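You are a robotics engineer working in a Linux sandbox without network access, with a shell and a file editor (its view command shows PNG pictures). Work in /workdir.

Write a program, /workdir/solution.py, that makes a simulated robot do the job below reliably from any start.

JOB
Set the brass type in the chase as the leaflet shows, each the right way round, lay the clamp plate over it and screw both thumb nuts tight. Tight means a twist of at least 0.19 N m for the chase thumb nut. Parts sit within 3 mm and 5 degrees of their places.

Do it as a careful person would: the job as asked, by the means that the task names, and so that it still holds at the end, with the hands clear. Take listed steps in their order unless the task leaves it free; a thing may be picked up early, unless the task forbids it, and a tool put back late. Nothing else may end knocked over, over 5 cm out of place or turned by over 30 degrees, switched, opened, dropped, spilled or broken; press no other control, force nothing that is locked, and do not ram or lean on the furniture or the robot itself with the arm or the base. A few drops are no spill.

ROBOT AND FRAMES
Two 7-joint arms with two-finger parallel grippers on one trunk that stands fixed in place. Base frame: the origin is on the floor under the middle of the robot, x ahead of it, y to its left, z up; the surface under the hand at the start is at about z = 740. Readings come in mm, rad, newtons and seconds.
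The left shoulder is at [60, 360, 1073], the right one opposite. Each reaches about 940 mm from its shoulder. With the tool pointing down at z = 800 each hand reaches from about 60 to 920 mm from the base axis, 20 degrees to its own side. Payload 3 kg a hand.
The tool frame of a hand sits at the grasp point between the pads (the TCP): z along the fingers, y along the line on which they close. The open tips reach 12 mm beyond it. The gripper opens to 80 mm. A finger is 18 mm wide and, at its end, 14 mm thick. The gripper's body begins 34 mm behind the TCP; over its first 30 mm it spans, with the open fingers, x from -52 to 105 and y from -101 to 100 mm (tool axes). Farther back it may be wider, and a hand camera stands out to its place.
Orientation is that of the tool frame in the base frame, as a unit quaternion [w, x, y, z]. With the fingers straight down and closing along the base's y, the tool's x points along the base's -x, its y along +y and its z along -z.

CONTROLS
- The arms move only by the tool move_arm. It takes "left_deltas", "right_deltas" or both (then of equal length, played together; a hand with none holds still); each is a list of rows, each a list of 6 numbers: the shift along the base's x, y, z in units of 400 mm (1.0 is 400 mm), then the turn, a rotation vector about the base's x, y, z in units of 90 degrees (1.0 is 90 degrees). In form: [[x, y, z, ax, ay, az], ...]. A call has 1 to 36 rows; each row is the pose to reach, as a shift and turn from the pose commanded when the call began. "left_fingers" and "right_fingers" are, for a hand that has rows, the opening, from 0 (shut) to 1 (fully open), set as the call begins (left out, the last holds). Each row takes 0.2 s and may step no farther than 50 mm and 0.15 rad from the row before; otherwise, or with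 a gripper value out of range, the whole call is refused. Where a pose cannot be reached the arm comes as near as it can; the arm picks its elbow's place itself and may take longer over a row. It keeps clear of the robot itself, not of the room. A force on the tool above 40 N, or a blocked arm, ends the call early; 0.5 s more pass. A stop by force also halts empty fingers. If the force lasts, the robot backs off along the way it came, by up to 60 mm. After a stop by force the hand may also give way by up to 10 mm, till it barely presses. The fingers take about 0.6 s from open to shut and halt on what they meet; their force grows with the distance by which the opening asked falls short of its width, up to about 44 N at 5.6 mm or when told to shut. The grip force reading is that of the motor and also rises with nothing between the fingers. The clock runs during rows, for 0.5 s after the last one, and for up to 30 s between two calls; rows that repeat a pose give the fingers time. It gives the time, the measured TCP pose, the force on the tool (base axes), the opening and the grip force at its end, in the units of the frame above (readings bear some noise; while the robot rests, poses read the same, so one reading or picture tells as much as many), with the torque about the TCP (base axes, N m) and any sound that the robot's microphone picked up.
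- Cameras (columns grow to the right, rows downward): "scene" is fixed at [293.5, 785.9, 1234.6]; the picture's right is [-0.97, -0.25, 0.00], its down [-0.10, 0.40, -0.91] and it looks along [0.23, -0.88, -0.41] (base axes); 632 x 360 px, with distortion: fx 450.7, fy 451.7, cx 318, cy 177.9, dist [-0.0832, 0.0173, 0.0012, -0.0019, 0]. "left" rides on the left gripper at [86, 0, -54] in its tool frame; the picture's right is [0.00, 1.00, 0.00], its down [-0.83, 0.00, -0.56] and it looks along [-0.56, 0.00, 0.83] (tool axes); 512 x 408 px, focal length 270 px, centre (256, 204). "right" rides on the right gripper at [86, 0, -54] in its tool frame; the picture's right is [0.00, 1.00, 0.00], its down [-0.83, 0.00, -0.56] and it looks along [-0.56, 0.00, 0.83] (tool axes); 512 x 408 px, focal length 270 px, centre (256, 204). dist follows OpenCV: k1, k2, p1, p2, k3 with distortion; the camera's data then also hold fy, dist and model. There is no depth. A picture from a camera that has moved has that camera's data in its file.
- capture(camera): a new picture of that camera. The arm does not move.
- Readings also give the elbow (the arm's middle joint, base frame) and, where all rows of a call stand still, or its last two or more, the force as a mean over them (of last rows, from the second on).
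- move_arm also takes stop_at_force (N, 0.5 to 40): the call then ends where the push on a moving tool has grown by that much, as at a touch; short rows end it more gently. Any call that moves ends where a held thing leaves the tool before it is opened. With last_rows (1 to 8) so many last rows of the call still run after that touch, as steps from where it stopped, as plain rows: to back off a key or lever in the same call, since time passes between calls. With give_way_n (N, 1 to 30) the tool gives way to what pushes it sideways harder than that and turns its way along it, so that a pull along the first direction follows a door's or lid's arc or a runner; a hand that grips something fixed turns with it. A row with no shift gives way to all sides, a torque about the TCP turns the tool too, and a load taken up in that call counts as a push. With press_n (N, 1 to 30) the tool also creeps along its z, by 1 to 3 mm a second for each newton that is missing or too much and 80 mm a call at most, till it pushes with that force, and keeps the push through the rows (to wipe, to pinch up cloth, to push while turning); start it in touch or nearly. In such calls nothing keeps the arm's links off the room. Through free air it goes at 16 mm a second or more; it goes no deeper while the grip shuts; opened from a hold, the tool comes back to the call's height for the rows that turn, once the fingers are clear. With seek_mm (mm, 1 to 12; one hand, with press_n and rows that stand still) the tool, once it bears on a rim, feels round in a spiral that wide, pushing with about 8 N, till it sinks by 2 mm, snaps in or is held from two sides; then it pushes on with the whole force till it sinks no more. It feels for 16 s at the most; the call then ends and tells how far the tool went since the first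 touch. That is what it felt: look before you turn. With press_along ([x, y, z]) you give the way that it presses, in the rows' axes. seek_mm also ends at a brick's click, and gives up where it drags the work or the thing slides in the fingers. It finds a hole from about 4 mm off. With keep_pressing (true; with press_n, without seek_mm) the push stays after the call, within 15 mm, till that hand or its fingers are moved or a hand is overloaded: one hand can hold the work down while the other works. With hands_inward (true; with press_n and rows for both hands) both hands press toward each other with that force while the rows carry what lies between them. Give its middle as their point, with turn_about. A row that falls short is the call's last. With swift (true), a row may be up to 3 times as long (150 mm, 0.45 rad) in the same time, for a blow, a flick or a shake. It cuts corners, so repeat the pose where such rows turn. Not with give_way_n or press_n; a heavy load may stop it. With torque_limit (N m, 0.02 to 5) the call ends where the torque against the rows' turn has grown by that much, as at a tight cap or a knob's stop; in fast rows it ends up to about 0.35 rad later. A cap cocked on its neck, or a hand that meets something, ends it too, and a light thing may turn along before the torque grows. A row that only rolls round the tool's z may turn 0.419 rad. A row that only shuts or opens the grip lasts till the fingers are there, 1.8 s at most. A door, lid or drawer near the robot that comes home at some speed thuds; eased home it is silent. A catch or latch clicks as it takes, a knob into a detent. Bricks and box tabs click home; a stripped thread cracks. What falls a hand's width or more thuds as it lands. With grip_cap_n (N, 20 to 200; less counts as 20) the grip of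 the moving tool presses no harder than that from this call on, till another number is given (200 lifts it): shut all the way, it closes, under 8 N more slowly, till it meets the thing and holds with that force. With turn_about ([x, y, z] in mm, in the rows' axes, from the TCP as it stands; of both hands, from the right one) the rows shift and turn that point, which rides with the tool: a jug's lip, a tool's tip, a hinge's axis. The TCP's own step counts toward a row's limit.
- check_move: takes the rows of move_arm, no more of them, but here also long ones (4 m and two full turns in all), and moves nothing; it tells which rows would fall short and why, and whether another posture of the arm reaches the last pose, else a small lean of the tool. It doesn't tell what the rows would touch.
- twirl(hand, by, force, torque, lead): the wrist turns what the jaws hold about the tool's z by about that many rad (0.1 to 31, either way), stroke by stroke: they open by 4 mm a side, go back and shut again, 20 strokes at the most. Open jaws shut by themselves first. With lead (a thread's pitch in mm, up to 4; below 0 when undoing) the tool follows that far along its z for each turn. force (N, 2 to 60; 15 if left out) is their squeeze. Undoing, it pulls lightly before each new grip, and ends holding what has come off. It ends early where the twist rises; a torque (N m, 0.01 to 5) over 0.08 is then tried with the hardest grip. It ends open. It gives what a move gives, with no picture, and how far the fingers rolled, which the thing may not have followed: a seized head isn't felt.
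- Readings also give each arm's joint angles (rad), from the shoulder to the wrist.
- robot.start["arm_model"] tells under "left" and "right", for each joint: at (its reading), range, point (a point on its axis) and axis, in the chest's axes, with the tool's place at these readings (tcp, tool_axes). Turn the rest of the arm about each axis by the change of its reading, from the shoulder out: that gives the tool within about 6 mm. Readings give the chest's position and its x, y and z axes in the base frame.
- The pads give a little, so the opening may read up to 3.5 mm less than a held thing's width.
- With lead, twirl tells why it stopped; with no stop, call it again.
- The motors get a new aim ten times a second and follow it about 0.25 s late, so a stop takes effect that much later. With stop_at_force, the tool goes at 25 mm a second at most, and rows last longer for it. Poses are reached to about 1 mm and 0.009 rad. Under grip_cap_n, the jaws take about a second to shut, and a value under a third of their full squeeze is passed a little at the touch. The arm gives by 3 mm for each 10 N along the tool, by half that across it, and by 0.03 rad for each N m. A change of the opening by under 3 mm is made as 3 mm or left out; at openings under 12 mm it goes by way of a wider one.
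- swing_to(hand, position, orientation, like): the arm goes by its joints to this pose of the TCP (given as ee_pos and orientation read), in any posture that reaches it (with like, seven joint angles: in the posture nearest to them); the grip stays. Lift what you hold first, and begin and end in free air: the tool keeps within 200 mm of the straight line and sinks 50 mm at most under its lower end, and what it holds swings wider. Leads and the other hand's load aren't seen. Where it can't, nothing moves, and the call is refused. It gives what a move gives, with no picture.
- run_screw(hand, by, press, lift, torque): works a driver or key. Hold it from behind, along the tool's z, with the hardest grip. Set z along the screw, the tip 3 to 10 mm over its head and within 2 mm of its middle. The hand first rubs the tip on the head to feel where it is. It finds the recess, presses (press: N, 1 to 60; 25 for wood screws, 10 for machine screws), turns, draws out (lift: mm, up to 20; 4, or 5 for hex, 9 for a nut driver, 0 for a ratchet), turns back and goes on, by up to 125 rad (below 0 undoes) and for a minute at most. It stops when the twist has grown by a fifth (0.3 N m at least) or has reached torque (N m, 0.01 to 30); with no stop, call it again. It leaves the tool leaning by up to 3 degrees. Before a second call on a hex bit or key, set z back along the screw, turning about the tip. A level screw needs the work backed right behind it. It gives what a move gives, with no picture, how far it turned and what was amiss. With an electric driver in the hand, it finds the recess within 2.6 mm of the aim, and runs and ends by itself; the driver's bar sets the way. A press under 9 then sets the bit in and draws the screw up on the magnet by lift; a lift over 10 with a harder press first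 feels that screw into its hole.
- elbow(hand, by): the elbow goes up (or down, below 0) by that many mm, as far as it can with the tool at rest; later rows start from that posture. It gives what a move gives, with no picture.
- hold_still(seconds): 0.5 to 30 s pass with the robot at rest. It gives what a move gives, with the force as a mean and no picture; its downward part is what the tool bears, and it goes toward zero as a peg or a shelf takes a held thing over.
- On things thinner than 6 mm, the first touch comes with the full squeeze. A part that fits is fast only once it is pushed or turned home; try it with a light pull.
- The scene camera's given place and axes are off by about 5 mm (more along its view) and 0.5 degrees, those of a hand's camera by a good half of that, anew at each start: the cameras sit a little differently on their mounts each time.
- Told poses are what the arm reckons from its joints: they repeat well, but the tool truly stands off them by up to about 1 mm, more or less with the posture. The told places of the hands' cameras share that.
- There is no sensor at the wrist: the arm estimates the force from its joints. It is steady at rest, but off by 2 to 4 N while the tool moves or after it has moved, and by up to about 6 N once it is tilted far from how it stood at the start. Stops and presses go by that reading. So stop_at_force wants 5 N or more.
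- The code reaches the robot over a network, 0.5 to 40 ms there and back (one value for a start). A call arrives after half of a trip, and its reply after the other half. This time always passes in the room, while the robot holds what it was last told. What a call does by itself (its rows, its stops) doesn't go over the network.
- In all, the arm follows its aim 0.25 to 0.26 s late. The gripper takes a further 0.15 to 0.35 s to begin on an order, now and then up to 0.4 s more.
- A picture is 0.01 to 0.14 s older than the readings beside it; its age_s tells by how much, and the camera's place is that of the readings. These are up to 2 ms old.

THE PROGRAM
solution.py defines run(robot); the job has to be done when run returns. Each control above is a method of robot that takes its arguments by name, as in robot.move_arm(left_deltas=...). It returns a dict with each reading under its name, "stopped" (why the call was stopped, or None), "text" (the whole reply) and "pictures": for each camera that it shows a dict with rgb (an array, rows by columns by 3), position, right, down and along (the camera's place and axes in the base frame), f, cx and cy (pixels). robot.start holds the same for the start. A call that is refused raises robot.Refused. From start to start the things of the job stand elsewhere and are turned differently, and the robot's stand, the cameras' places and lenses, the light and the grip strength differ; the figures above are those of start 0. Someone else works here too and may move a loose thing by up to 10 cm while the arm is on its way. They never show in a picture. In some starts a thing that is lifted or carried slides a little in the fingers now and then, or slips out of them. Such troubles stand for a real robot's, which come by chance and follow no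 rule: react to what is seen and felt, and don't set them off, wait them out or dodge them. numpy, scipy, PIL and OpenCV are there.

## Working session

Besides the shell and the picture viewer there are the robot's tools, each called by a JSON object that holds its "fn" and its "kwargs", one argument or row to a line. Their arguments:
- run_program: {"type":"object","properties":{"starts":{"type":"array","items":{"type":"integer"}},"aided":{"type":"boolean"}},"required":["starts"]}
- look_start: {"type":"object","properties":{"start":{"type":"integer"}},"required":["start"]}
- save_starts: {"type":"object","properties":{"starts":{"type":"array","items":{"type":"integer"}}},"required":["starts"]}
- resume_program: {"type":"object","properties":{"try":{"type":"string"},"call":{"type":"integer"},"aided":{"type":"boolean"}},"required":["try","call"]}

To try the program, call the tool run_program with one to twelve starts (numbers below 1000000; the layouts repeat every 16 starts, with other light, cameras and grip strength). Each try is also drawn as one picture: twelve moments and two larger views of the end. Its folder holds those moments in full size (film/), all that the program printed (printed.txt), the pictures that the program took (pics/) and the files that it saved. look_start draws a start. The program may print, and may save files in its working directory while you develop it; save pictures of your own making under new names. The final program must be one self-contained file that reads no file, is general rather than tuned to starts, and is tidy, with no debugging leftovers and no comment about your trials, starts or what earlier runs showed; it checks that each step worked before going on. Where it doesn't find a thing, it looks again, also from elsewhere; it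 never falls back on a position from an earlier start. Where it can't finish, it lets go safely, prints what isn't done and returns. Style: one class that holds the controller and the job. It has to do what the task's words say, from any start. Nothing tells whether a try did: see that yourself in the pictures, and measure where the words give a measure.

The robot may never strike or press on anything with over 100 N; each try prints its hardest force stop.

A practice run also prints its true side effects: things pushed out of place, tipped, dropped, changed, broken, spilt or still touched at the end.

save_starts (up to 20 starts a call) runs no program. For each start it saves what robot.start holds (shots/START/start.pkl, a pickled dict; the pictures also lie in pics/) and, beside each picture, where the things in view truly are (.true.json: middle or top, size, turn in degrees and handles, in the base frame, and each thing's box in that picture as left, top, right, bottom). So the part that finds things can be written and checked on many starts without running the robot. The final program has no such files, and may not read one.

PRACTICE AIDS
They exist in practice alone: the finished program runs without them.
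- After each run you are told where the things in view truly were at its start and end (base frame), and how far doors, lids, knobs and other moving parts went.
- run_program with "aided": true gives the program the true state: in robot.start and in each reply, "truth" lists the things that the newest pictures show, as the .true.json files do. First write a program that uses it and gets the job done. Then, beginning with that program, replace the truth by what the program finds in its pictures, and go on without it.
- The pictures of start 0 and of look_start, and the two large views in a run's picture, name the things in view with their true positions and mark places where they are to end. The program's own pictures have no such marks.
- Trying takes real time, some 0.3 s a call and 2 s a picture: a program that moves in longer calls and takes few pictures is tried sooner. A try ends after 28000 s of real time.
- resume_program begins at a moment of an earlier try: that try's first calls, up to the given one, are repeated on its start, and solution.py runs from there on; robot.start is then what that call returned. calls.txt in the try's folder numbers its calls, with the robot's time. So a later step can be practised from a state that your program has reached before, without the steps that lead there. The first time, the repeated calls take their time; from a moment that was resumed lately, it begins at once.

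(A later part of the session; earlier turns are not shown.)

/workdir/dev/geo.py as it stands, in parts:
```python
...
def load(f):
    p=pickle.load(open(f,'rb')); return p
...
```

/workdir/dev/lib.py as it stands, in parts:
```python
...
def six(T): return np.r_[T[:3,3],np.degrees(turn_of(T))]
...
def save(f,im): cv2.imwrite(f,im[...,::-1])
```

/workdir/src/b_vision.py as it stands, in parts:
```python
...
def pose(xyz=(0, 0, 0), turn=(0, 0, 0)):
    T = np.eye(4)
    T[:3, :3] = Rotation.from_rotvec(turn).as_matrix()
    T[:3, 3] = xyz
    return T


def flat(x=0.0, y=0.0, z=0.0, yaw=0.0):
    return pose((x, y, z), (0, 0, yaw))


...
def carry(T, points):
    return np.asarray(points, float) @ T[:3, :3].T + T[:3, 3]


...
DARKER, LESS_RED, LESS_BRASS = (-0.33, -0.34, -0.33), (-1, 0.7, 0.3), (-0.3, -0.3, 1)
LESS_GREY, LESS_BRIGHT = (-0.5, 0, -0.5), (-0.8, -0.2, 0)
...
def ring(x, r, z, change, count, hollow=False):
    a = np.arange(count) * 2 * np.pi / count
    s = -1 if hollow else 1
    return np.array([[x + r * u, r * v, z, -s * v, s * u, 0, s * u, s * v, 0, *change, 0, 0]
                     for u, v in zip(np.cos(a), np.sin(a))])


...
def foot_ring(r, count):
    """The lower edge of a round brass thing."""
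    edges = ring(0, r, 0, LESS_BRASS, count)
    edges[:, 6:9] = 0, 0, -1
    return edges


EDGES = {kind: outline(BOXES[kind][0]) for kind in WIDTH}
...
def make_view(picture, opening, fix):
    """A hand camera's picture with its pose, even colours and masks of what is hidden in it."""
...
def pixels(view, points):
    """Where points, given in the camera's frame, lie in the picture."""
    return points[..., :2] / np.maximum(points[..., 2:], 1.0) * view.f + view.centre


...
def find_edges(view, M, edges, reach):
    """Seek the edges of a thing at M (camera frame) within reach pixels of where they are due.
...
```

```bash
cd /workdir; sed -n '318,342p' src/c_job.py; sed -n '350,$p' runs/014_start1/log.txt | cut -c1-170 | head -150; ls runs/014_start1 | head -30; cat dev/lib.py
```

```text
    def loose(self, kind):
        return [name for name in self.things if kind_of(name) == kind and name not in self.placed]

    def find(self, kind):
        """The names of the loose things of a kind; looks over the table till there is one."""
        last = self.lost.get(kind, self.chase)[:3, 3] * (1, 1, 0)
        spots = sorted(grid(380, 800, -330, 450, 200).reshape(-1, 3), key=lambda p: norm(p - last))
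        for spot, distance in [(last, 260), (last, 170)] + [(spot, 260) for spot in spots]:
            if self.loose(kind):
                break
            view = self.look_at(spot + (0, 0, self.table), distance)
            if view:
                self.scan(view)
        if not self.loose(kind):
            raise RuntimeError(f"the {kind} was not found")
        return self.loose(kind)

    def refind(self, name, view):
        """Measure a thing anew from close by; it may have been moved since it was last seen."""
        kind, before = kind_of(name), self.things[name]
        turns = [before @ flat(yaw=yaw) for yaw in ((0,) if kind == "nut" else (0, -0.1, 0.1))]
        T, _ = match(view, kind, turns, 9)
        sigma = (2, 2, 2 if kind == "plate" else 0.5, 0, 0, 0 if kind == "nut" else 0.08)
        T, score = fit(view, kind, T, sigma, (2, 1.5) if kind in WIDTH else (6, 3, 2, 1.5))
   c381 turn (589.00 21.30 780.40) (-1.60 -3.00 1.60) 0.12 24.40 41.00
   c382 turn (588.90 21.30 780.40) (0.10 -0.80 -1.10) 0.11 24.40 41.30
   c383 turn (588.90 21.30 780.40) (0.60 -0.60 -0.90) 0.14 24.40 40.90
   c384 turn (588.90 21.30 780.40) (-1.40 -1.80 0.20) 0.09 24.40 40.90
   c385 turn (588.90 21.30 780.40) (0.40 0.60 -0.50) 0.06 24.40 40.30
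   c386 turn (588.90 21.30 780.40) (-1.50 -1.20 -0.40) -0.04 24.40 41.50
   c387 turn (588.90 21.30 780.30) (-3.20 -1.40 1.50) -0.02 24.40 41.20
   c388 turn (588.80 21.30 780.30) (-1.20 -0.60 -0.20) -0.07 24.40 41.10
   c389 turn (588.80 21.30 780.30) (-0.40 -1.00 0.30) -0.04 24.40 41.30
   c390 turn (588.80 21.30 780.30) (-1.20 -1.60 1.60) 0.06 24.40 40.80
   c391 turn (588.80 21.30 780.30) (-0.40 -0.70 0.80) 0.01 24.40 40.60
   c395 turn (589.20 21.20 779.90) (-1.90 -1.90 -0.60) 0.03 25.00 41.10
   c399 turn (589.60 22.30 780.00) (0.20 -1.20 -0.50) 0.05 24.40 41.90
   c403 turn (588.60 21.20 779.30) (-4.20 -2.00 0.20) 0.09 24.70 40.30
   c407 turn (589.10 21.50 779.00) (2.40 -1.90 -0.90) 0.03 24.70 41.30
   c411 turn (589.20 21.60 779.30) (0.70 0.80 -0.60) -0.11 24.40 41.10
   c415 turn (589.50 21.80 779.00) (-1.10 -0.50 0.00) 0.07 25.00 41.50
   c419 turn (589.80 21.90 778.60) (0.00 -0.20 0.50) 0.07 24.40 41.50
   c423 move_arm stopped in row 9 (right hand): the torque grew by the amount asked; the commanded pose is now the measured one (stopped in row 9 (right hand): the torque
   c423 turn (589.70 21.60 778.70) (3.20 -0.30 -0.80) -0.22 24.40 41.30
   c424 turn (589.70 21.80 778.70) (2.60 -0.50 -0.80) 0.15 24.40 41.00
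   c425 turn (589.60 21.60 778.70) (0.50 -1.30 1.80) 0.32 24.70 41.50
   c426 turn (589.60 21.70 778.60) (-0.10 -0.40 0.10) 0.26 25.00 40.70
   c427 turn (589.60 21.80 778.60) (-0.30 1.20 1.20) 0.12 25.00 40.70
   c428 turn (589.50 21.60 778.60) (-2.10 -0.60 1.30) 0.31 25.00 41.20
   c429 turn (589.70 21.80 778.60) (-2.20 0.20 2.60) 0.22 24.70 41.10
   c430 turn (589.60 21.70 778.50) (-0.40 -0.20 0.50) -0.01 24.40 40.90
   c434 turn (589.90 20.70 779.00) (0.70 -0.30 0.40) 0.22 25.00 41.50
   c435 turn (589.50 21.40 779.00) (0.30 -2.30 1.30) 0.09 24.70 41.00
   c436 turn (589.50 21.80 778.90) (0.50 0.80 0.70) 0.07 24.40 40.70
   c437 turn (589.50 21.70 778.90) (0.10 -0.80 2.30) 0.28 24.40 41.50
   c438 turn (589.30 22.20 778.80) (-0.70 0.30 1.60) 0.37 24.40 40.60
   c439 turn (589.50 21.40 778.80) (-1.10 -1.50 2.60) 0.42 24.70 40.80
   c440 turn (589.40 21.60 778.80) (0.30 -0.70 1.70) 0.46 25.00 40.90
[699 c440 right] release
[702 c443 right] inspect nut 1 view72 [78.0, 0.0, 21.8, 0.0, 0.0, 0.0]
      fit view72 chase 0.76 d [0.28, -0.03, -0.06, 0.0, -0.0, -0.4] at [589.31, 98.86, 741.01, -0.0, 0.0, -90.16]
      fit view72 nut 0.85 d [-3.77, -0.36, -4.06, 0.53, 4.94, -0.0] at [588.74, 24.63, 758.76, 4.31, 3.46, -90.1]
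      -> False [74.23, -0.36, 17.74, 0.53, 4.94, -0.0]
   !! fit_nut RuntimeError('the nut is not down on the plate')
[702 c443 right] let_go
[702 c443 right] release
[705 c445 right] fit_nut 78.00
[705 c446 right] pick nut 2 {cost=1.00 plain=True width=26 opening=40 tool=[0.0, -0.0, 14.5, -180.0, 0.0, 0.0] spin=[0.0, 0.0, 0.0, -0.0, -0.0, -100.0]}
      fit view73 nut 0.73 d [0.26, -0.08, 0.65, -0.0, 0.0, 0.0] at [618.56, -52.31, 740.23, 0.0, 0.0, -100.0]
      fit view74 nut 0.72 d [1.09, 0.03, 1.01, 0.0, 0.0, 0.0] at [618.4, -53.39, 741.24, 0.0, -0.0, -100.0]
      fit view75 nut 0.47 d [-6.22, -0.33, -3.9, -0.07, 4.1, 0.0] at [618.19, -47.74, 751.89, 3.52, 3.07, -99.95]
      fit view75 nut 0.47 d [-6.22, -0.33, -3.9, -0.07, 4.1, 0.0] at [618.19, -47.74, 751.89, 3.52, 3.07, -99.95]
      fit view75 nut 0.48 d [-4.15, -0.26, -4.32, -0.04, -3.89, -0.0] at [618.2, -48.01, 752.02, 3.54, 3.07, -99.93]
      fit view75 nut 0.64 d [-2.71, -0.3, -1.12, -0.13, 2.01, 0.0] at [617.77, -50.39, 754.13, -5.3, -4.3, -99.93]
      fit view75 nut 0.51 d [-3.61, -0.24, -5.84, 0.01, -8.26, 0.0] at [618.62, -45.7, 751.31, 6.73, 5.7, -99.78]
      fit view75 nut 0.32 d [-5.54, 0.06, -1.6, -0.06, 1.29, 0.0] at [620.44, -41.72, 750.18, -12.84, -10.76, -99.44]
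      fit view75 nut 0.41 d [-1.11, -0.3, -6.45, -0.02, -15.11, -0.0] at [618.75, -44.55, 751.26, 9.43, 8.05, -99.58]
      fit view75 nut 0.53 d [-2.04, 0.01, 3.24, 0.02, 11.21, 0.0] at [616.37, -60.1, 761.22, -12.82, -10.92, -99.44]
      in_hand [4.42, 0.22, 15.49] [-2.78, 0.28, 15.87, 179.48, 0.32, -9.42] w 24.70
      fit view76 nut 0.86 d [5.37, 0.18, 2.27, -0.08, 4.55, 0.0] at [592.87, 16.85, 787.86, 1.96, 4.06, -54.54]
      in_hand [-1.99, 0.02, 13.1] [2.33, 0.1, 13.05, 179.64, 0.34, -2.29] w 24.70
      fit view76 chase 0.75 d [0.12, -0.25, 0.12, -0.0, -0.0, 0.11] at [589.06, 98.74, 741.13, -0.0, 0.0, -90.05]
[718 c458 right] bring [78.0, 0.0, 28.0, 0.0, 0.0, 36.0] 38.00 (step 5.00)
      -> False [77.97, 0.09, 38.24, 0.05, 0.05, 36.09] (1.20 -2.10 -0.20)
      fit view77 nut 0.93 d [1.83, 0.01, 1.13, -0.03, -1.39, -0.0] at [589.95, 19.05, 780.67, -0.61, -1.27, -53.96]
      in_hand [-3.53, 0.01, 12.06] [4.13, 0.1, 11.87, 179.57, 0.33, -4.47] w 24.70
      fit view77 chase 0.73 d [0.02, -0.24, -0.08, -0.0, -0.0, 0.04] at [588.82, 98.72, 741.06, -0.0, 0.0, -90.01]
[720 c460 right] bring [78.0, 0.0, 28.0, 0.0, 0.0, 36.0] 34.00
   c461 move_arm stopped in row 3 (right hand): the force on the tool changed by as much as was asked; the commanded pose now lies on the row's line, as far along as the 
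      -> True [78.28, 0.11, 35.64, 0.05, -0.24, 36.16] (1.40 -1.90 1.70)
[722 c462 right] bring [78.0, 0.0, 28.0, 0.0, 0.0, 36.0] 38.00 (step 5.00)
      -> False [78.38, 0.01, 37.64, 0.05, -0.24, 36.16] (1.10 -1.60 0.70)
      fit view78 nut 0.83 d [0.35, 0.04, 0.18, 0.0, -1.07, 0.0] at [589.2, 20.4, 778.79, -0.64, -1.2, -53.85]
      in_hand [-3.66, -0.04, 11.95] [4.46, 0.06, 11.67, 179.52, 0.33, -6.15] w 24.70
      fit view78 chase 0.75 d [-0.23, 0.19, 0.01, 0.0, -0.0, 0.04] at [589.01, 98.95, 741.07, 0.0, -0.0, -89.97]
[723 c464 right] bring [78.0, 0.0, 28.0, 0.0, 0.0, 36.0] 34.00
   c465 move_arm stopped in row 2 (right hand): the force on the tool changed by as much as was asked; the commanded pose now lies on the row's line, as far along as the 
      -> True [77.3, 0.55, 35.77, 0.29, -0.37, 35.71] (-0.10 -2.90 0.70)
[725 c466 right] bring [78.0, 0.6, 28.0, 0.0, 0.0, 36.0] 38.00 (step 5.00)
      -> False [77.98, 0.28, 38.15, -0.19, -0.2, 36.23] (-1.00 -2.50 0.30)
      fit view79 nut 0.88 d [1.85, 0.11, 0.99, 0.06, -1.35, 0.0] at [590.53, 19.55, 780.22, -0.85, -1.28, -53.73]
      in_hand [-5.24, -0.13, 11.08] [6.24, -0.05, 10.55, 179.5, 0.31, -8.26] w 24.40
      fit view79 chase 0.77 d [0.09, -0.16, 0.02, -0.0, -0.0, -0.02] at [588.85, 98.86, 741.08, 0.0, -0.0, -89.99]
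[726 c468 right] bring [78.0, 0.6, 28.0, 0.0, 0.0, 36.0] 34.00
      -> False [77.24, 1.18, 36.51, 0.52, 0.08, 35.82] (-1.70 -2.70 3.80)
[728 c469 right] bring [78.0, 0.6, 28.0, 0.0, 0.0, 36.0] 31.50
   c470 move_arm stopped in row 3 (right hand): the force on the tool changed by as much as was asked; the commanded pose now lies on the row's line, as far along as the 
      -> True [76.91, 1.16, 36.19, 0.36, 0.25, 35.98] (-2.10 -1.50 -0.10)
[730 c471 right] bring [78.0, -0.6, 28.0, 0.0, 0.0, 36.0] 38.00 (step 5.00)
      -> False [78.22, -0.35, 38.5, -0.3, -0.08, 35.86] (-0.70 -0.90 -1.20)
      fit view80 nut 0.82 d [-0.17, -0.03, -0.03, 0.06, -1.44, 0.0] at [588.29, 20.6, 779.25, -0.91, -1.21, -54.13]
      in_hand [-4.79, -0.09, 11.23] [6.07, -0.02, 10.6, 179.44, 0.3, -10.52] w 24.40
      fit view80 chase 0.78 d [0.05, 0.05, -0.15, -0.0, -0.0, 0.04] at [588.9, 98.81, 740.93, 0.0, -0.0, -89.96]
[731 c473 right] bring [78.0, -0.6, 28.0, 0.0, 0.0, 36.0] 34.00
      -> False [77.8, 0.01, 36.0, 0.4, 0.03, 36.3] (-2.10 -2.20 3.20)
[732 c474 right] bring [78.0, -0.6, 28.0, 0.0, 0.0, 36.0] 31.50
   c475 move_arm stopped in row 3 (right hand): the force on the tool changed by as much as was asked; the commanded pose now lies on the row's line, as far along as the 
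      -> True [77.61, -0.08, 35.89, 0.2, 0.19, 35.75] (-0.80 -1.00 -0.20)
[735 c476 right] bring [77.3, 0.0, 28.0, 0.0, 0.0, 36.0] 38.00 (step 5.00)
      -> False [77.41, 0.12, 37.49, 0.2, 0.19, 35.75] (-0.40 -1.40 -0.20)
      fit view81 nut 0.81 d [1.25, 0.1, 0.55, 0.0, -1.86, 0.0] at [590.35, 20.68, 779.29, -0.6, -1.73, -54.21]
      in_hand [-5.69, -0.19, 10.87] [7.24, -0.12, 9.9, 179.24, 0.3, -13.44] w 24.40
      fit view81 chase 0.78 d [-0.29, 0.1, 0.06, -0.0, 0.0, 0.09] at [589.0, 99.11, 740.99, -0.0, -0.0, -89.87]
[736 c478 right] bring [77.3, 0.0, 28.0, 0.0, 0.0, 36.0] 34.00
   c479 move_arm stopped in row 3 (right hand): the force on the tool changed by as much as was asked; the commanded pose now lies on the row's line, as far along as the 
      -> True [77.95, 0.55, 36.52, -0.0, -1.11, 36.21] (0.30 -0.90 0.60)
[738 c480 right] bring [78.7, 0.0, 28.0, 0.0, 0.0, 36.0] 38.00 (step 5.00)
      -> False [78.76, 0.28, 38.22, -0.08, -0.03, 36.3] (-0.30 0.00 -0.10)
      fit view82 nut 0.74 d [-1.14, -0.06, -0.5, 0.1, -0.13, 0.0] at [588.32, 21.22, 778.63, -0.05, -0.13, -53.57]
      in_hand [-4.53, -0.11, 11.38] [6.2, -0.06, 10.57, 179.32, 0.28, -13.64] w 24.40
      fit view82 chase 0.76 d [-0.01, -0.4, -0.06, 0.0, -0.0, 0.05] at [588.59, 99.11, 740.93, -0.0, -0.0, -89.82]
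[739 c482 right] bring [78.7, 0.0, 28.0, 0.0, 0.0, 36.0] 34.00
   c483 move_arm stopped in row 2 (right hand): the force on the tool changed by as much as was asked; the commanded pose now lies on the row's line, as far along as the 
      -> True [78.11, -0.46, 36.19, 0.02, -0.13, 35.84] (-0.40 -0.60 0.40)
[741 c484 right] bring [77.3, 0.7, 28.0, 0.0, 0.0, 36.0] 38.00 (step 5.00)
      -> False [76.92, 0.34, 37.79, 0.02, -0.13, 35.84] (-0.70 -0.10 0.50)
      fit view83 nut 0.83 d [-1.29, -0.05, -0.56, 0.02, -0.44, 0.0] at [588.27, 22.86, 778.25, -0.26, -0.53, -53.98]
      in_hand [-3.14, -0.05, 11.96] [5.0, -0.01, 11.31, 179.29, 0.28, -14.33] w 24.40
      fit view83 chase 0.75 d [0.14, -0.19, 0.04, 0.0, -0.0, 0.08] at [588.4, 98.97, 740.97, 0.0, -0.0, -89.74]
[742 c486 right] bring [77.3, 0.7, 28.0, 0.0, 0.0, 36.0] 34.00
      -> False [76.86, 1.05, 35.33, -0.02, 0.2, 36.27] (-0.10 1.30 3.00)
[744 c487 right] bring [77.3, 0.7, 28.0, 0.0, 0.0, 36.0] 31.50
   c488 move_arm stopped in row 2 (right hand): the force on the tool changed by as much as was asked; the commanded pose now lies on the row's line, as far along as the 
      -> True [77.18, 1.04, 35.33, -0.1, 0.12, 36.28] (0.60 -0.60 0.90)
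[746 c489 right] bring [78.7, -0.7, 28.0, 0.0, 0.0, 36.0] 38.00 (step 5.00)
      -> False [78.37, -0.27, 38.03, -0.1, 0.12, 36.28] (-0.20 -0.20 -0.70)
      fit view84 nut 0.83 d [0.08, 0.02, 0.04, 0.12, 0.2, -0.0] at [588.88, 21.03, 778.68, 0.22, 0.29, -53.46]
      in_hand [-3.26, -0.05, 11.92] [5.07, -0.04, 11.27, 179.44, 0.27, -14.03] w 24.40
      fit view84 chase 0.75 d [-0.09, 0.25, -0.13, -0.0, -0.0, 0.08] at [588.66, 99.06, 740.85, 0.0, -0.0, -89.65]
[747 c491 right] bring [78.7, -0.7, 28.0, 0.0, 0.0, 36.0] 34.00
      -> False [78.64, -0.64, 35.06, 0.57, 0.17, 35.64] (0.60 -1.20 1.70)
[748 c492 right] bring [78.7, -0.7, 28.0, 0.0, 0.0, 36.0] 31.50
   c493 move_arm stopped in row 2 (right hand): the force on the tool changed by as much as was asked; the commanded pose now lies on the row's line, as far along as the 
      -> True [78.76, -1.27, 34.96, -0.18, -0.24, 35.6] (-1.30 -0.40 0.40)
   !! fit_nut RuntimeError('the nut does not go into its place')
[750 c494 right] let_go
[750 c494 right] put_down [650.0, -60.0, 740.85, 0.0, 0.0, 0.0]
      fit view85 nut 0.54 d [0.34, 0.11, 0.22, 0.07, 0.4, -0.0] at [649.91, -59.51, 756.05, -0.28, 0.29, 0.09]
      fit view85 nut 0.56 d [0.86, 0.09, 0.12, 0.05, 0.65, -0.0] at [649.68, -59.53, 755.96, -0.31, 0.54, 0.09]
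      fit view85 nut 0.56 d [1.63, 0.06, 0.17, 0.04, -6.98, 0.0] at [648.77, -59.57, 755.55, -0.34, 0.91, 0.09]
      fit view85 nut 0.42 d [-5.75, -0.43, -1.34, 0.14, 1.42, -0.0] at [644.2, -60.06, 754.07, -0.18, -6.69, 0.11]
      fit view85 nut 0.26 d [-4.24, -0.17, -2.61, -0.03, -0.23, -0.0] at [639.93, -59.83, 754.46, -0.44, 15.66, 0.05]
      fit view85 nut 0.00 d [0.0, 0.0, 0.0, -0.0, -0.0, -0.0] at [641.2, -60.38, 753.88, -0.29, -16.11, 0.13]
      fit view85 nut 0.21 d [-3.76, -0.15, -3.74, 0.01, -0.07, 0.0] at [638.33, -59.82, 754.21, -0.44, 25.81, 0.02]
      fit view85 nut 0.26 d [-0.83, 0.38, 1.54, 0.05, 11.68, -0.0] at [660.44, -59.17, 763.13, -0.22, -14.43, 0.13]
      in_hand [-2.68, -0.1, 12.16] [4.33, -0.09, 11.68, -179.57, -0.26, 12.43] w 24.40
   c498 move_arm stopped in row 6 (right hand): the force on the tool changed by as much as was asked; the commanded pose now lies on the row's line, as far along as the 
[756 c498 right] release
[759 c500 right] fit_nut 78.00
[759 c501 right] pick nut 2 {cost=1.00 plain=True width=26 opening=40 tool=[0.0, -0.0, 14.5, -180.0, 0.0, 0.0] spin=[0.0, 0.0, 0.0, -0.0, -0.0, -100.0]}
      fit view86 nut 0.76 d [0.35, -0.33, 0.22, 0.0, -0.0, 0.0] at [645.79, -60.38, 741.07, 0.0, -0.0, -100.0]
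      fit view87 nut 0.77 d [0.48, 0.12, 0.48, 0.0, -0.0, 0.0] at [645.82, -60.87, 741.55, 0.0, -0.0, -100.0]
      fit view88 nut 0.45 d [-6.94, -0.35, -4.59, -0.06, 3.79, 0.0] at [647.66, -54.53, 752.1, 3.26, 2.83, -99.96]
      fit view88 nut 0.46 d [-6.46, -0.35, -4.75, -0.07, 3.87, 0.0] at [647.7, -54.27, 751.94, 3.33, 2.9, -99.95]
calls.txt
film
film.png
log.txt
pics
printed.txt
solution.py
v001.pkl
v002.pkl
v003.pkl
v004.pkl
v005.pkl
v006.pkl
v007.pkl
v008.pkl
v009.pkl
v010.pkl
v011.pkl
v012.pkl
v013.pkl
v014.pkl
v015.pkl
v016.pkl
v017.pkl
v018.pkl
v019.pkl
v020.pkl
v021.pkl
v022.pkl
v023.pkl
import pickle,glob,sys,time
exec(open('/workdir/src/a_head.py').read()+open('/workdir/src/b_vision.py').read())
np.set_printoptions(precision=2,suppress=True,linewidth=200)
def pv(f,fix=np.eye(4)):
    p=pickle.load(open(f,'rb')); v=make_view(p,p['reply'][p['hand']+'_gripper_width'],fix); v.raw=p; v.hand=p['hand']; return v
def six(T): return np.r_[T[:3,3],np.degrees(turn_of(T))]
def overlay(v,items,scale=2):
    im=np.clip(v.rgb*np.where(v.free,1,.6)[...,None],0,255); im=(255*(im/255)**.7).astype(np.uint8)
    im=cv2.resize(im,None,fx=scale,fy=scale,interpolation=cv2.INTER_CUBIC)
    for k,T in items:
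        for q in pixels(v,carry(inv(v.eye)@T,EDGES[k][:,:3])): cv2.circle(im,tuple(int(a) for a in np.round((q+.5)*scale-.5)),0 if scale<3 else 1,(255,0,255),-1)
    return im
def save(f,im): cv2.imwrite(f,im[...,::-1])
```

```bash
cd /workdir; cat >> dev/lib.py <<'EOF'
def pv2(f):
    p=pickle.load(open(f,'rb')); p['rgb']=cv2.imdecode(p['rgb'],cv2.IMREAD_COLOR)
    v=make_view(p,p['reply'][p['hand']+'_gripper_width'],p['fix']); v.raw=p; v.hand=p['hand']; return v
def crop(v,T,items=(),half=60,scale=5,gamma=.7):
    c=pixels(v,(inv(v.eye)@T)[:3,3]); x0=int(np.clip(c[0]-half,0,512-2*half)); y0=int(np.clip(c[1]-half,0,408-2*half))
    im=np.clip(v.rgb[y0:y0+2*half,x0:x0+2*half],0,255); im=(255*(im/255)**gamma).astype(np.uint8)
    im=cv2.resize(im,None,fx=scale,fy=scale,interpolation=cv2.INTER_CUBIC)
    for k,M in items:
        P=EDGES[k][:,:3] if isinstance(k,str) else k
        for q in pixels(v,carry(inv(v.eye)@M,P)): cv2.circle(im,tuple(int(a) for a in np.round((q+.5-(x0,y0))*scale-.5)),1,(255,0,255),-1)
    return im
def sheet(ims,cols):
    ims=list(ims)
    while len(ims)%cols: ims.append(np.zeros_like(ims[0]))
    return np.vstack([np.hstack(ims[i:i+cols]) for i in range(0,len(ims),cols)])
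EOF
cat > dev/n1.py <<'EOF'
exec(open('/workdir/dev/lib.py').read())
ims=[]
for n in (67,68,69,70,71,72):
    v=pv2(f'runs/014_start1/v{n:03d}.pkl'); p=v.raw
    tr=[t for t in p['truth'] if 'nut' in str(t.get('name'))] if isinstance(p['truth'],list) else p['truth']
    print(n,tr if n in(67,72) else '', six(p['tool']))
    T=p['tool']@flat(z=8) if n>67 else p['things']['nut 1']
    if n in(68,72): T=p['things']['nut 1']@flat(z=5 if n==68 else 0)
    ims.append(crop(v,T,half=60,scale=4))
save('o.png',sheet(ims,3))
EOF
python3 dev/n1.py
```

```text
67 [{'name': 'chase thumb nut', 'centre': [619.0, -52.0, 745.0], 'size': [26.0, 26.0, 11.0], 'yaw': 160.0, 'tilt': 0, 'foot_top_z': [740.0, 751.0]}, {'name': 'chase thumb nut', 'centre': [616.0, -117.0, 745.0], 'size': [26.0, 26.0, 11.0], 'yaw': -127.0, 'tilt': 0, 'foot_top_z': [740.0, 751.0]}] [ 616.39 -116.5   823.88  -90.02  155.61    0.  ]
68  [ 616.08 -117.91  781.26   89.89 -155.68   -0.54]
69  [ 615.43 -119.06  770.36  -89.94  155.78    0.  ]
70  [ 593.61   17.18  800.45 -158.03   80.61    8.17]
71  [ 588.87   22.16  793.89 -160.15   81.15    0.72]
72 [{'name': 'chase thumb nut', 'centre': [619.0, -52.0, 745.0], 'size': [26.0, 26.0, 11.0], 'yaw': 160.0, 'tilt': 0, 'foot_top_z': [740.0, 751.0]}, {'name': 'chase thumb nut', 'centre': [589.0, 22.0, 768.0], 'size': [26.0, 26.0, 11.0], 'yaw': -114.0, 'tilt': 0, 'foot_top_z': [762.0, 773.0]}] [ 589.46   19.9   824.3  -136.04  117.69    0.18]
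```

View /workdir/o.png

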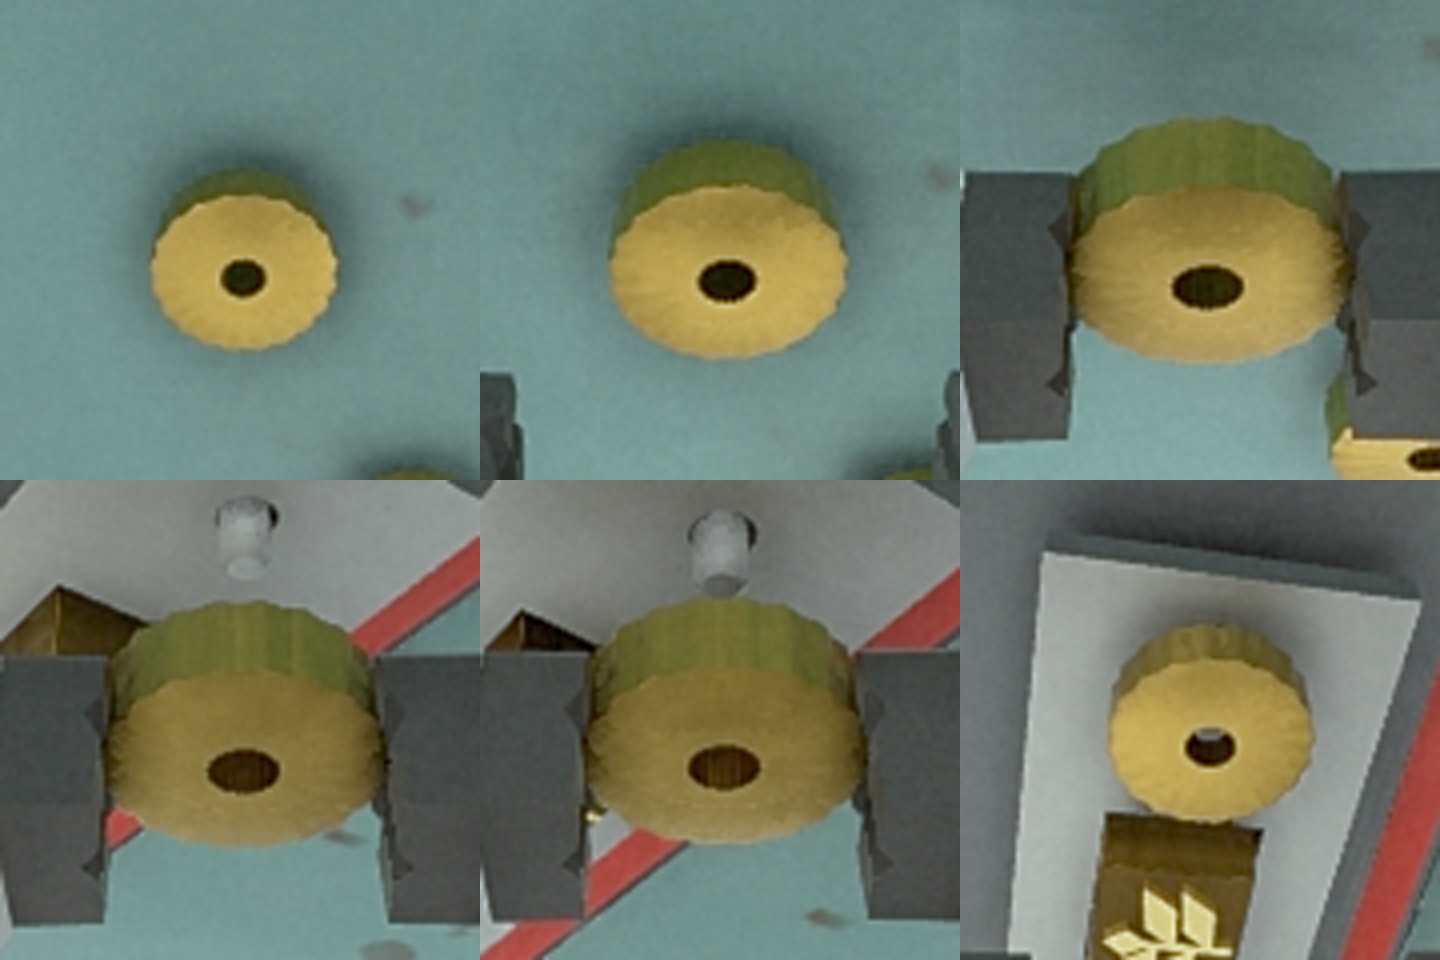

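```bash
cd /workdir; cat > dev/n2.py <<'EOF'
exec(open('/workdir/dev/lib.py').read())
ims=[]
V={n:pv2(f'runs/014_start1/v{n:03d}.pkl') for n in (67,68,69,70,71,72)}
ih=V[69].raw['in_hand']; print(six(ih)); print(six(V[67].raw['chase']))
for n,v in V.items():
    p=v.raw
    if n<69: T=flat(615.9,-117.4,p['chase'][2,3])
    elif n<72: T=p['tool']@ih
    else: T=p['chase']@flat(78,0,22)
    ims.append(crop(v,T@flat(z=6),[('nut',T)],half=48,scale=5))
save('o.png',sheet(ims,3))
EOF
python3 dev/n2.py; grep -n "calibrate_hand" -A14 runs/014_start1/log.txt | grep -e '->' | cut -c1-200; grep "^       " runs/014_start1/log.txt | head -14 | cut -c1-150
```

```text
[  0.1    0.    14.47 179.94   0.    -0.16]
[589.66  99.03 740.99   0.    -0.   -89.91]
9-      -> 4 [-2.71, 2.14, -0.75, -0.19, -0.39, 0.27] [589.75, 99.08, 740.99, 0.0, -0.0, -89.95]
13-      -> 5 [-1.57, 0.71, -1.61, -0.33, 0.21, -0.17] [589.91, 99.93, 739.58, 0.0, -0.0, -89.97]
       chase [589.91, 99.93, 739.58, 0.0, -0.0, -89.97] 1.00
       leaflet [838.72, 67.3, 740.52, -0.0, -0.0, -99.23] 0.92
       sprig [587.1, -244.23, 739.58, 0.0, -0.0, -53.55] 0.92977357
       nut 1 [616.42, -116.26, 739.58, 0.0, -0.0, 0.0] 0.99
       N [549.59, -81.11, 740.99, -0.0, -0.0, -93.48] 0.925005
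       nut 2 [618.81, -51.32, 739.58, 0.0, -0.0, 0.0] 0.99
       A [616.55, 259.51, 739.58, 0.0, 0.0, 53.32] 0.9371422
       S [550.43, 280.12, 739.58, 0.0, 0.0, -76.38] 0.94027936
       T [540.53, 386.28, 739.58, -0.0, 0.0, -70.62] 0.95177484
       tea [744.31, 397.72, 739.58, 0.0, 0.0, 116.55] 0.8864783
       plate [709.9, 140.84, 757.63, 0.0, 0.0, 89.97] 1.00
       rest [709.9, 140.84, 739.58, 0.0, 0.0, 89.97] None
       E [337.33, -57.24, 740.99, -0.0, 0.0, 94.98] 0.91249245
```

View /workdir/o.png

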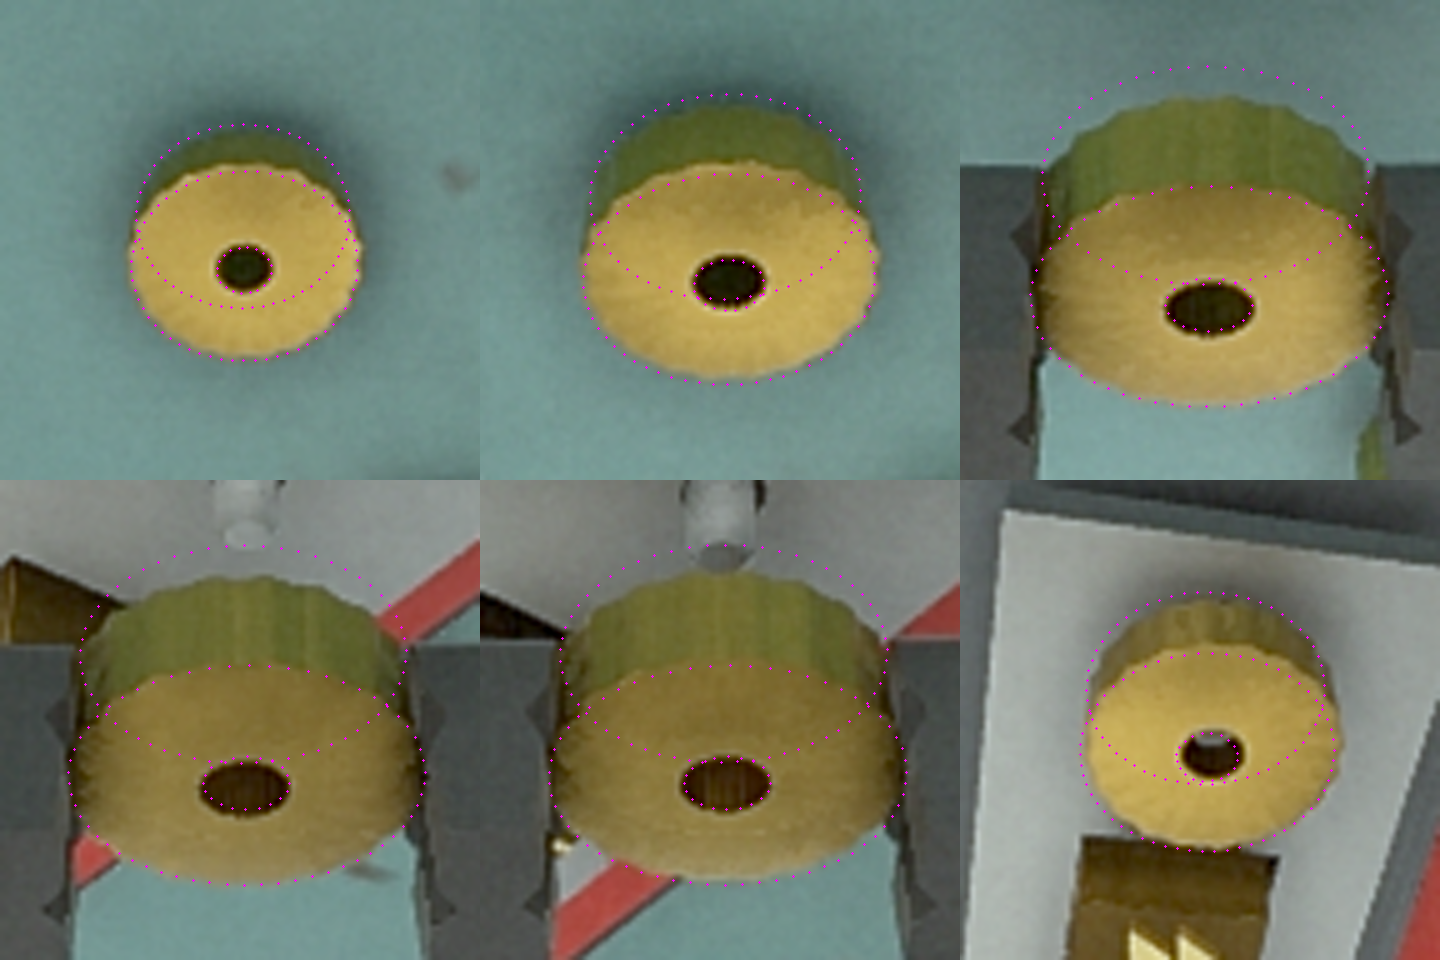

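```bash
cd /workdir; cat > dev/n3.py <<'EOF'
exec(open('/workdir/dev/lib.py').read())
from scipy.optimize import least_squares
def model(R,zt,zf,rh):
    top=ring(0,R,zt,LESS_BRIGHT,72); top[:,12]=1
    far=ring(0,R,zt,LESS_BRASS,72); far[:,12]=-1
    foot=foot_ring(R,72); foot[:,2]=zf
    return np.vstack([top,far,foot,ring(0,rh,zt,LESS_BRIGHT,24,hollow=True)])
groups=[(67,68),(73,74),(86,87)]
for g in groups:
    V=[pv2(f'runs/014_start1/v{n:03d}.pkl') for n in g]
    p=V[1].raw; nm='nut 1' if g[0]==67 else 'nut 2'
    T0=p['things'][nm].copy(); T0[2,3]=741.0
    x=np.array([0,0,12.6,11.2,3,3.2,0,0])
    for it in range(4):
        E=model(*x[2:6]); obs=[]
        for i,v in enumerate(V):
            T=T0@flat(x[0]+i*x[6],x[1]+i*x[7]); M=inv(v.eye)@T
            # measure per-edge
            for k,row in enumerate(E):
                f,d=find_edges(v,M,E[k:k+1],3 if it<2 else 1.5)
                if d and len(f(M)): obs.append((i,k,f))
        def res(y):
            E2=model(*y[2:6]); out=[]
            for i,k,f in obs:
                T=T0@flat(y[0]+i*y[6],y[1]+i*y[7])@pose(E2[k,:3]-E[k,:3]); out.append(f(inv(V[i].eye)@T)[0])
            return np.r_[out,y[6:8]*2]
        s=least_squares(res,x,loss='soft_l1',f_scale=.5,diff_step=None); x=s.x
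    print(g,x,np.std(s.fun),len(obs))
EOF
time python3 dev/n3.py
```

```text
(67, 68) [-0.77  0.01 13.18  9.22  1.22  3.19 -0.15 -0.06] 0.4522207492043882 216
(73, 74) [-0.47 -0.03 13.1   9.41  1.41  3.18 -0.13 -0.01] 0.5017020980719373 217
(86, 87) [-1.1  -0.05 13.1   9.43  1.43  3.19 -0.38  0.08] 0.4881466517084789 217
real	0m4.556s
user	0m4.666s
sys	0m0.072s
```

```bash
cd /workdir; cat > dev/n3.py <<'EOF'
exec(open('/workdir/dev/lib.py').read())
from scipy.optimize import least_squares
def model(R,zt,zf,rh):
    top=ring(0,R,zt,LESS_BRIGHT,72); top[:,12]=1
    far=ring(0,R,zt,LESS_BRASS,72); far[:,12]=-1
    foot=foot_ring(R,72); foot[:,2]=zf
    return np.vstack([top,far,foot,ring(0,rh,zt,LESS_BRIGHT,24,hollow=True)])
groups=[(67,68,69),(73,74,75),(86,87,88)]
for g in groups:
    V=[pv2(f'runs/014_start1/v{n:03d}.pkl') for n in g]
    p=V[2].raw; nm='nut 1' if g[0]==67 else 'nut 2'
    T0=p['things'][nm].copy()
    V[2].eye=T0@inv(p['in_hand'])@inv(p['tool'])@V[2].eye
    T0[2,3]=741.0
    x=np.array([0,0,12.6,11.2,3,3.2,0,0,0,0])
    sh=lambda y,i: flat(y[0]+(i==0)*y[6]+(i==2)*y[8],y[1]+(i==0)*y[7]+(i==2)*y[9])
    for it in range(4):
        E=model(*x[2:6]); obs=[]
        for i,v in enumerate(V):
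            T=T0@sh(x,i); M=inv(v.eye)@T
            for k,row in enumerate(E):
                f,d=find_edges(v,M,E[k:k+1],3 if it<2 else 1.5)
                if d and len(f(M)): obs.append((i,k,f))
        def res(y):
            E2=model(*y[2:6]); out=[]
            for i,k,f in obs:
                T=T0@sh(y,i)@pose(E2[k,:3]-E[k,:3]); out.append(f(inv(V[i].eye)@T)[0])
            return np.r_[out,y[6:10]*(5,1,5,1)]
        s=least_squares(res,x,loss='soft_l1',f_scale=.5,diff_step=None); x=s.x
    print(g,x,np.std(s.fun),len(obs))
EOF
time python3 dev/n3.py; ls runs
```

```text
(67, 68, 69) [-1.17  0.01 13.06  9.94  2.01  3.18 -0.02  0.05 -0.25 -0.07] 0.5356736464097581 307
(73, 74, 75) [-2.43 -0.09 13.16  8.61  0.61  3.15  0.36 -0.01 -0.08 -0.25] 0.5811336722868673 300
(86, 87, 88) [-0.94 -0.06 12.92 10.43  2.55  3.13  0.06 -0.06 -0.19  0.18] 0.5636315092712153 303
002_start1
003_start0
004_start1
005_start0
005_start1
005_start2
005_start3
005_start4
005_start5
005_start6
005_start7
006_start10
006_start11
006_start12
006_start13
006_start14
006_start15
006_start8
006_start9
007_start13
007_start15
008_start1
009_start1
010_start1
011_start1
012_start1
013_start1
014_start1
real	0m7.951s
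user	0m8.081s
sys	0m0.060s
```

```bash
cd /workdir; sed -n '28,100p' runs/014_start1/log.txt | cut -c1-150
```

```text
[69 c50 left] park
   c53 elbow None () (left hand out of reach, approached as far as the arm can: row 1)
[97 c54 right] pick sprig {cost=2.00 plain=True width=22 opening=35 tool=[-2.0, -0.0, 20.5, -180.0, 0.0, 0.0] spin=[0.0, 0.0, 0.0, 0.0, 0.0, 0.0]}
      fit view18 sprig 0.9302145 d [0.36, -0.1, 1.08, 0.0, 0.0, -0.53] at [586.03, -245.47, 740.66, 0.0, -0.0, -54.08]
      fit view19 sprig 0.9127907 d [0.22, 0.18, 0.37, 0.0, 0.0, 0.08] at [586.31, -245.55, 741.02, 0.0, -0.0, -54.0]
      fit view20 sprig 0.87971324 d [0.22, -0.1, 0.29, 0.21, 0.87, -0.12] at [586.19, -246.13, 756.53, 0.6, 0.71, -54.12]
      in_hand [-2.58, 0.08, 20.65] [2.27, 0.1, 20.69, 179.94, 0.03, 1.37] w 21.60
      fit view21 sprig 0.90191025 d [0.07, -0.01, 0.09, 0.02, 0.04, -0.15] at [589.33, 60.2, 784.84, -0.21, 0.23, -89.84]
      in_hand [-2.66, 0.08, 20.56] [2.34, 0.1, 20.6, 179.96, 0.26, 1.43] w 21.60
      fit view21 chase 0.98 d [-0.1, -0.28, -0.27, 0.0, 0.0, -0.01] at [589.47, 99.17, 740.73, 0.0, -0.0, -89.96]
[113 c66 right] bring [39.4, 0.0, 10.0, 0.0, 0.0, 0.0] 24.50 (step 5.00)
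      -> False [39.23, 0.95, 24.43, 0.04, -0.15, 0.12] (-0.10 -0.10 -2.10)
      fit view22 sprig 0.90856624 d [-0.11, 0.02, -0.09, 0.07, -0.0, -0.01] at [590.33, 59.7, 764.96, -0.02, -0.21, -89.85]
      in_hand [-2.55, 0.09, 20.65] [2.22, 0.08, 20.68, -179.96, -0.28, -1.42] w 21.60
      fit view22 chase 0.96 d [0.33, 0.12, 0.12, -0.0, -0.0, 0.09] at [589.59, 98.85, 740.85, 0.0, -0.0, -89.87]
[115 c68 right] bring [39.4, 0.0, 10.0, 0.0, 0.0, 0.0] 20.50
      -> False [40.15, -0.26, 20.11, 0.12, -0.15, 0.02] (-0.10 -0.40 -2.80)
[116 c69 right] bring [39.4, 0.0, 10.0, 0.0, 0.0, 0.0] 18.00
      -> False [38.84, 0.63, 18.1, 0.12, 0.18, -0.31] (0.90 -0.90 -2.20)
[118 c70 right] bring [39.4, 0.0, 10.0, 0.0, 0.0, 0.0] 8.00 (step 2.00)
      -> False [39.41, 0.41, 10.5, -0.29, 0.26, 0.18] (-1.60 0.10 3.30)
[120 c71 right] bring [41.4, 0.0, 10.0, 0.0, 0.0, 0.0] 10.80 (step 1.00)
      -> False [41.05, -0.37, 10.61, 0.12, -0.15, -0.31] (-0.60 2.20 3.20)
[121 c72 right] release
[124 c75 right] inspect sprig view23 [41.4, 0.0, 10.0, 0.0, 0.0, 0.0]
      fit view23 chase 0.95 d [-0.19, 0.07, 0.14, -0.0, -0.0, -0.04] at [589.66, 99.03, 740.99, 0.0, -0.0, -89.91]
      fit view23 sprig 0.948549 d [1.12, 0.48, 1.63, 0.5, 0.2, -0.13] at [589.46, 57.26, 752.62, 0.55, -0.23, -90.04]
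      -> True [41.77, -0.27, 11.63, 0.5, 0.2, -0.13]
[124 c75 right] set_type T
[124 c75 right] park
   c77 elbow None () (right hand out of reach, approached as far as the arm can: row 1)
[129 c78 left] pick T {cost=2.00 plain=True width=22 opening=35 tool=[-2.0, 0.0, 20.5, 0.0, 180.0, 0.0] spin=[0.0, 0.0, 0.0, 0.0, 0.0, 0.0]}
      fit view24 T 0.9580799 d [0.32, 0.06, -0.51, -0.0, 0.0, 0.12] at [539.99, 385.75, 739.07, -0.0, 0.0, -70.51]
      fit view25 T 0.95335186 d [-0.65, 0.28, 0.52, -0.0, -0.0, -0.03] at [540.28, 385.75, 739.59, -0.0, 0.0, -70.54]
      fit view26 T 0.9539612 d [-0.33, 0.02, -0.02, 0.07, -0.42, -0.09] at [540.78, 385.89, 754.26, -0.2, -0.41, -70.63]
      in_hand [-1.53, -0.03, 20.15] [-1.75, 0.02, 20.13, 0.39, 179.36, 0.08] w 21.60
      fit view27 T 0.9511236 d [0.41, -0.02, -0.19, -0.06, -0.21, 0.0] at [589.77, 82.47, 783.41, 0.0, -0.33, -89.91]
      in_hand [-1.86, -0.03, 20.35] [-2.17, -0.0, 20.32, 0.39, 179.14, 0.18] w 21.60
      fit view27 chase 0.96 d [0.04, 0.04, -0.43, -0.0, -0.0, -0.04] at [589.95, 99.89, 739.15, 0.0, -0.0, -90.02]
[145 c90 left] bring [17.17, 0.0, 10.0, 0.0, 0.0, 0.0] 24.50 (step 5.00)
      -> False [17.42, -0.6, 24.76, -0.44, -0.21, 0.11] (-0.10 1.00 -0.50)
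      fit view28 T 0.90773183 d [0.61, -0.03, -0.2, -0.07, -0.61, 0.04] at [589.14, 81.68, 763.89, -1.04, -0.24, -89.87]
      in_hand [-2.25, -0.02, 20.57] [-2.77, -0.03, 20.51, 0.44, 178.53, 0.29] w 21.60
      fit view28 chase 0.97 d [0.08, -0.22, 0.19, 0.0, 0.0, -0.0] at [589.73, 99.81, 739.34, 0.0, -0.0, -90.02]
[146 c92 left] bring [17.17, 0.0, 10.0, 0.0, 0.0, 0.0] 20.50
      -> False [16.85, 0.23, 20.5, 0.06, 0.23, 0.14] (-0.40 -0.50 -0.70)
[148 c93 left] bring [17.17, 0.0, 10.0, 0.0, 0.0, 0.0] 18.00
      -> False [16.92, 0.2, 18.32, 0.05, -0.25, -0.34] (-0.40 -0.40 -0.90)
[149 c94 left] bring [17.17, 0.0, 10.0, 0.0, 0.0, 0.0] 8.00 (step 2.00)
      -> False [17.48, 0.45, 10.11, 0.14, 0.15, 0.14] (1.10 1.00 2.90)
[151 c95 left] bring [18.8, 0.0, 10.0, 0.0, 0.0, 0.0] 10.41 (step 1.00)
      -> False [18.68, 0.46, 10.21, 0.14, 0.15, 0.14] (0.70 1.60 3.00)
[152 c96 left] release
[156 c99 left] inspect T view29 [18.8, 0.0, 10.0, 0.0, 0.0, 0.0]
      fit view29 chase 0.95 d [0.09, -0.13, -0.03, 0.0, -0.0, 0.01] at [589.6, 99.72, 739.31, -0.0, -0.0, -90.01]
      fit view29 T 0.9567966 d [-0.86, -0.33, 0.82, -0.94, 0.25, -0.43] at [589.27, 82.52, 750.13, -0.54, 0.94, -90.43]
      -> True [17.19, -0.33, 10.82, -0.94, 0.25, -0.43]
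[156 c99 left] set_type E
[156 c99 left] park
   c101 elbow None () (left hand out of reach, approached as far as the arm can: row 1)
[161 c101 right] stopover E {hand=right grasp={cost=2.00 plain=True width=22 opening=35 tool=[-2.0, 0.0, 20.5, 0.0, 180.0, 0.0] spin=[0.0, 0.0, 0.0, 0
      -> stopover [470.0, 30.0, 740.99, 0.0, 0.0, 0.0]
[161 c102 right] pick E {cost=2.00 plain=True width=22 opening=35 tool=[-2.0, 0.0, 20.5, 0.0, 180.0, 0.0] spin=[0.0, 0.0, 0.0, 0.0, 0.0, 0.0]}
      fit view30 E 0.95284504 d [-0.08, 0.04, 0.17, 0.0, 0.0, 0.15] at [337.3, -57.32, 741.16, -0.0, -0.0, 95.13]
      fit view31 E 0.9442142 d [0.39, 0.07, -0.34, -0.0, -0.0, -0.08] at [337.2, -56.94, 740.83, 0.0, -0.0, 95.05]
      fit view32 E 0.89960754 d [-0.08, -0.05, 0.02, -0.06, -0.14, 0.0] at [337.12, -56.83, 755.96, 0.07, -0.16, 95.05]
      in_hand [-1.54, -0.09, 20.18] [-1.58, -0.05, 20.18, -0.73, 179.87, 0.6] w 21.60
[173 c112 right] put_down [470.0, 30.0, 740.99, 0.0, 0.0, 0.0]
      fit view33 E 0.95523155 d [-0.01, 0.01, 0.05, -0.04, -0.1, -0.05] at [469.78, 29.65, 755.74, -0.19, 0.01, -0.06]
      in_hand [-1.49, -0.12, 20.14] [-1.57, -0.05, 20.14, -0.81, 179.77, 0.66] w 21.60
[180 c116 right] release
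[183 c118 right] park
   c120 elbow None () (right hand out of reach, approached as far as the arm can: row 1)
```

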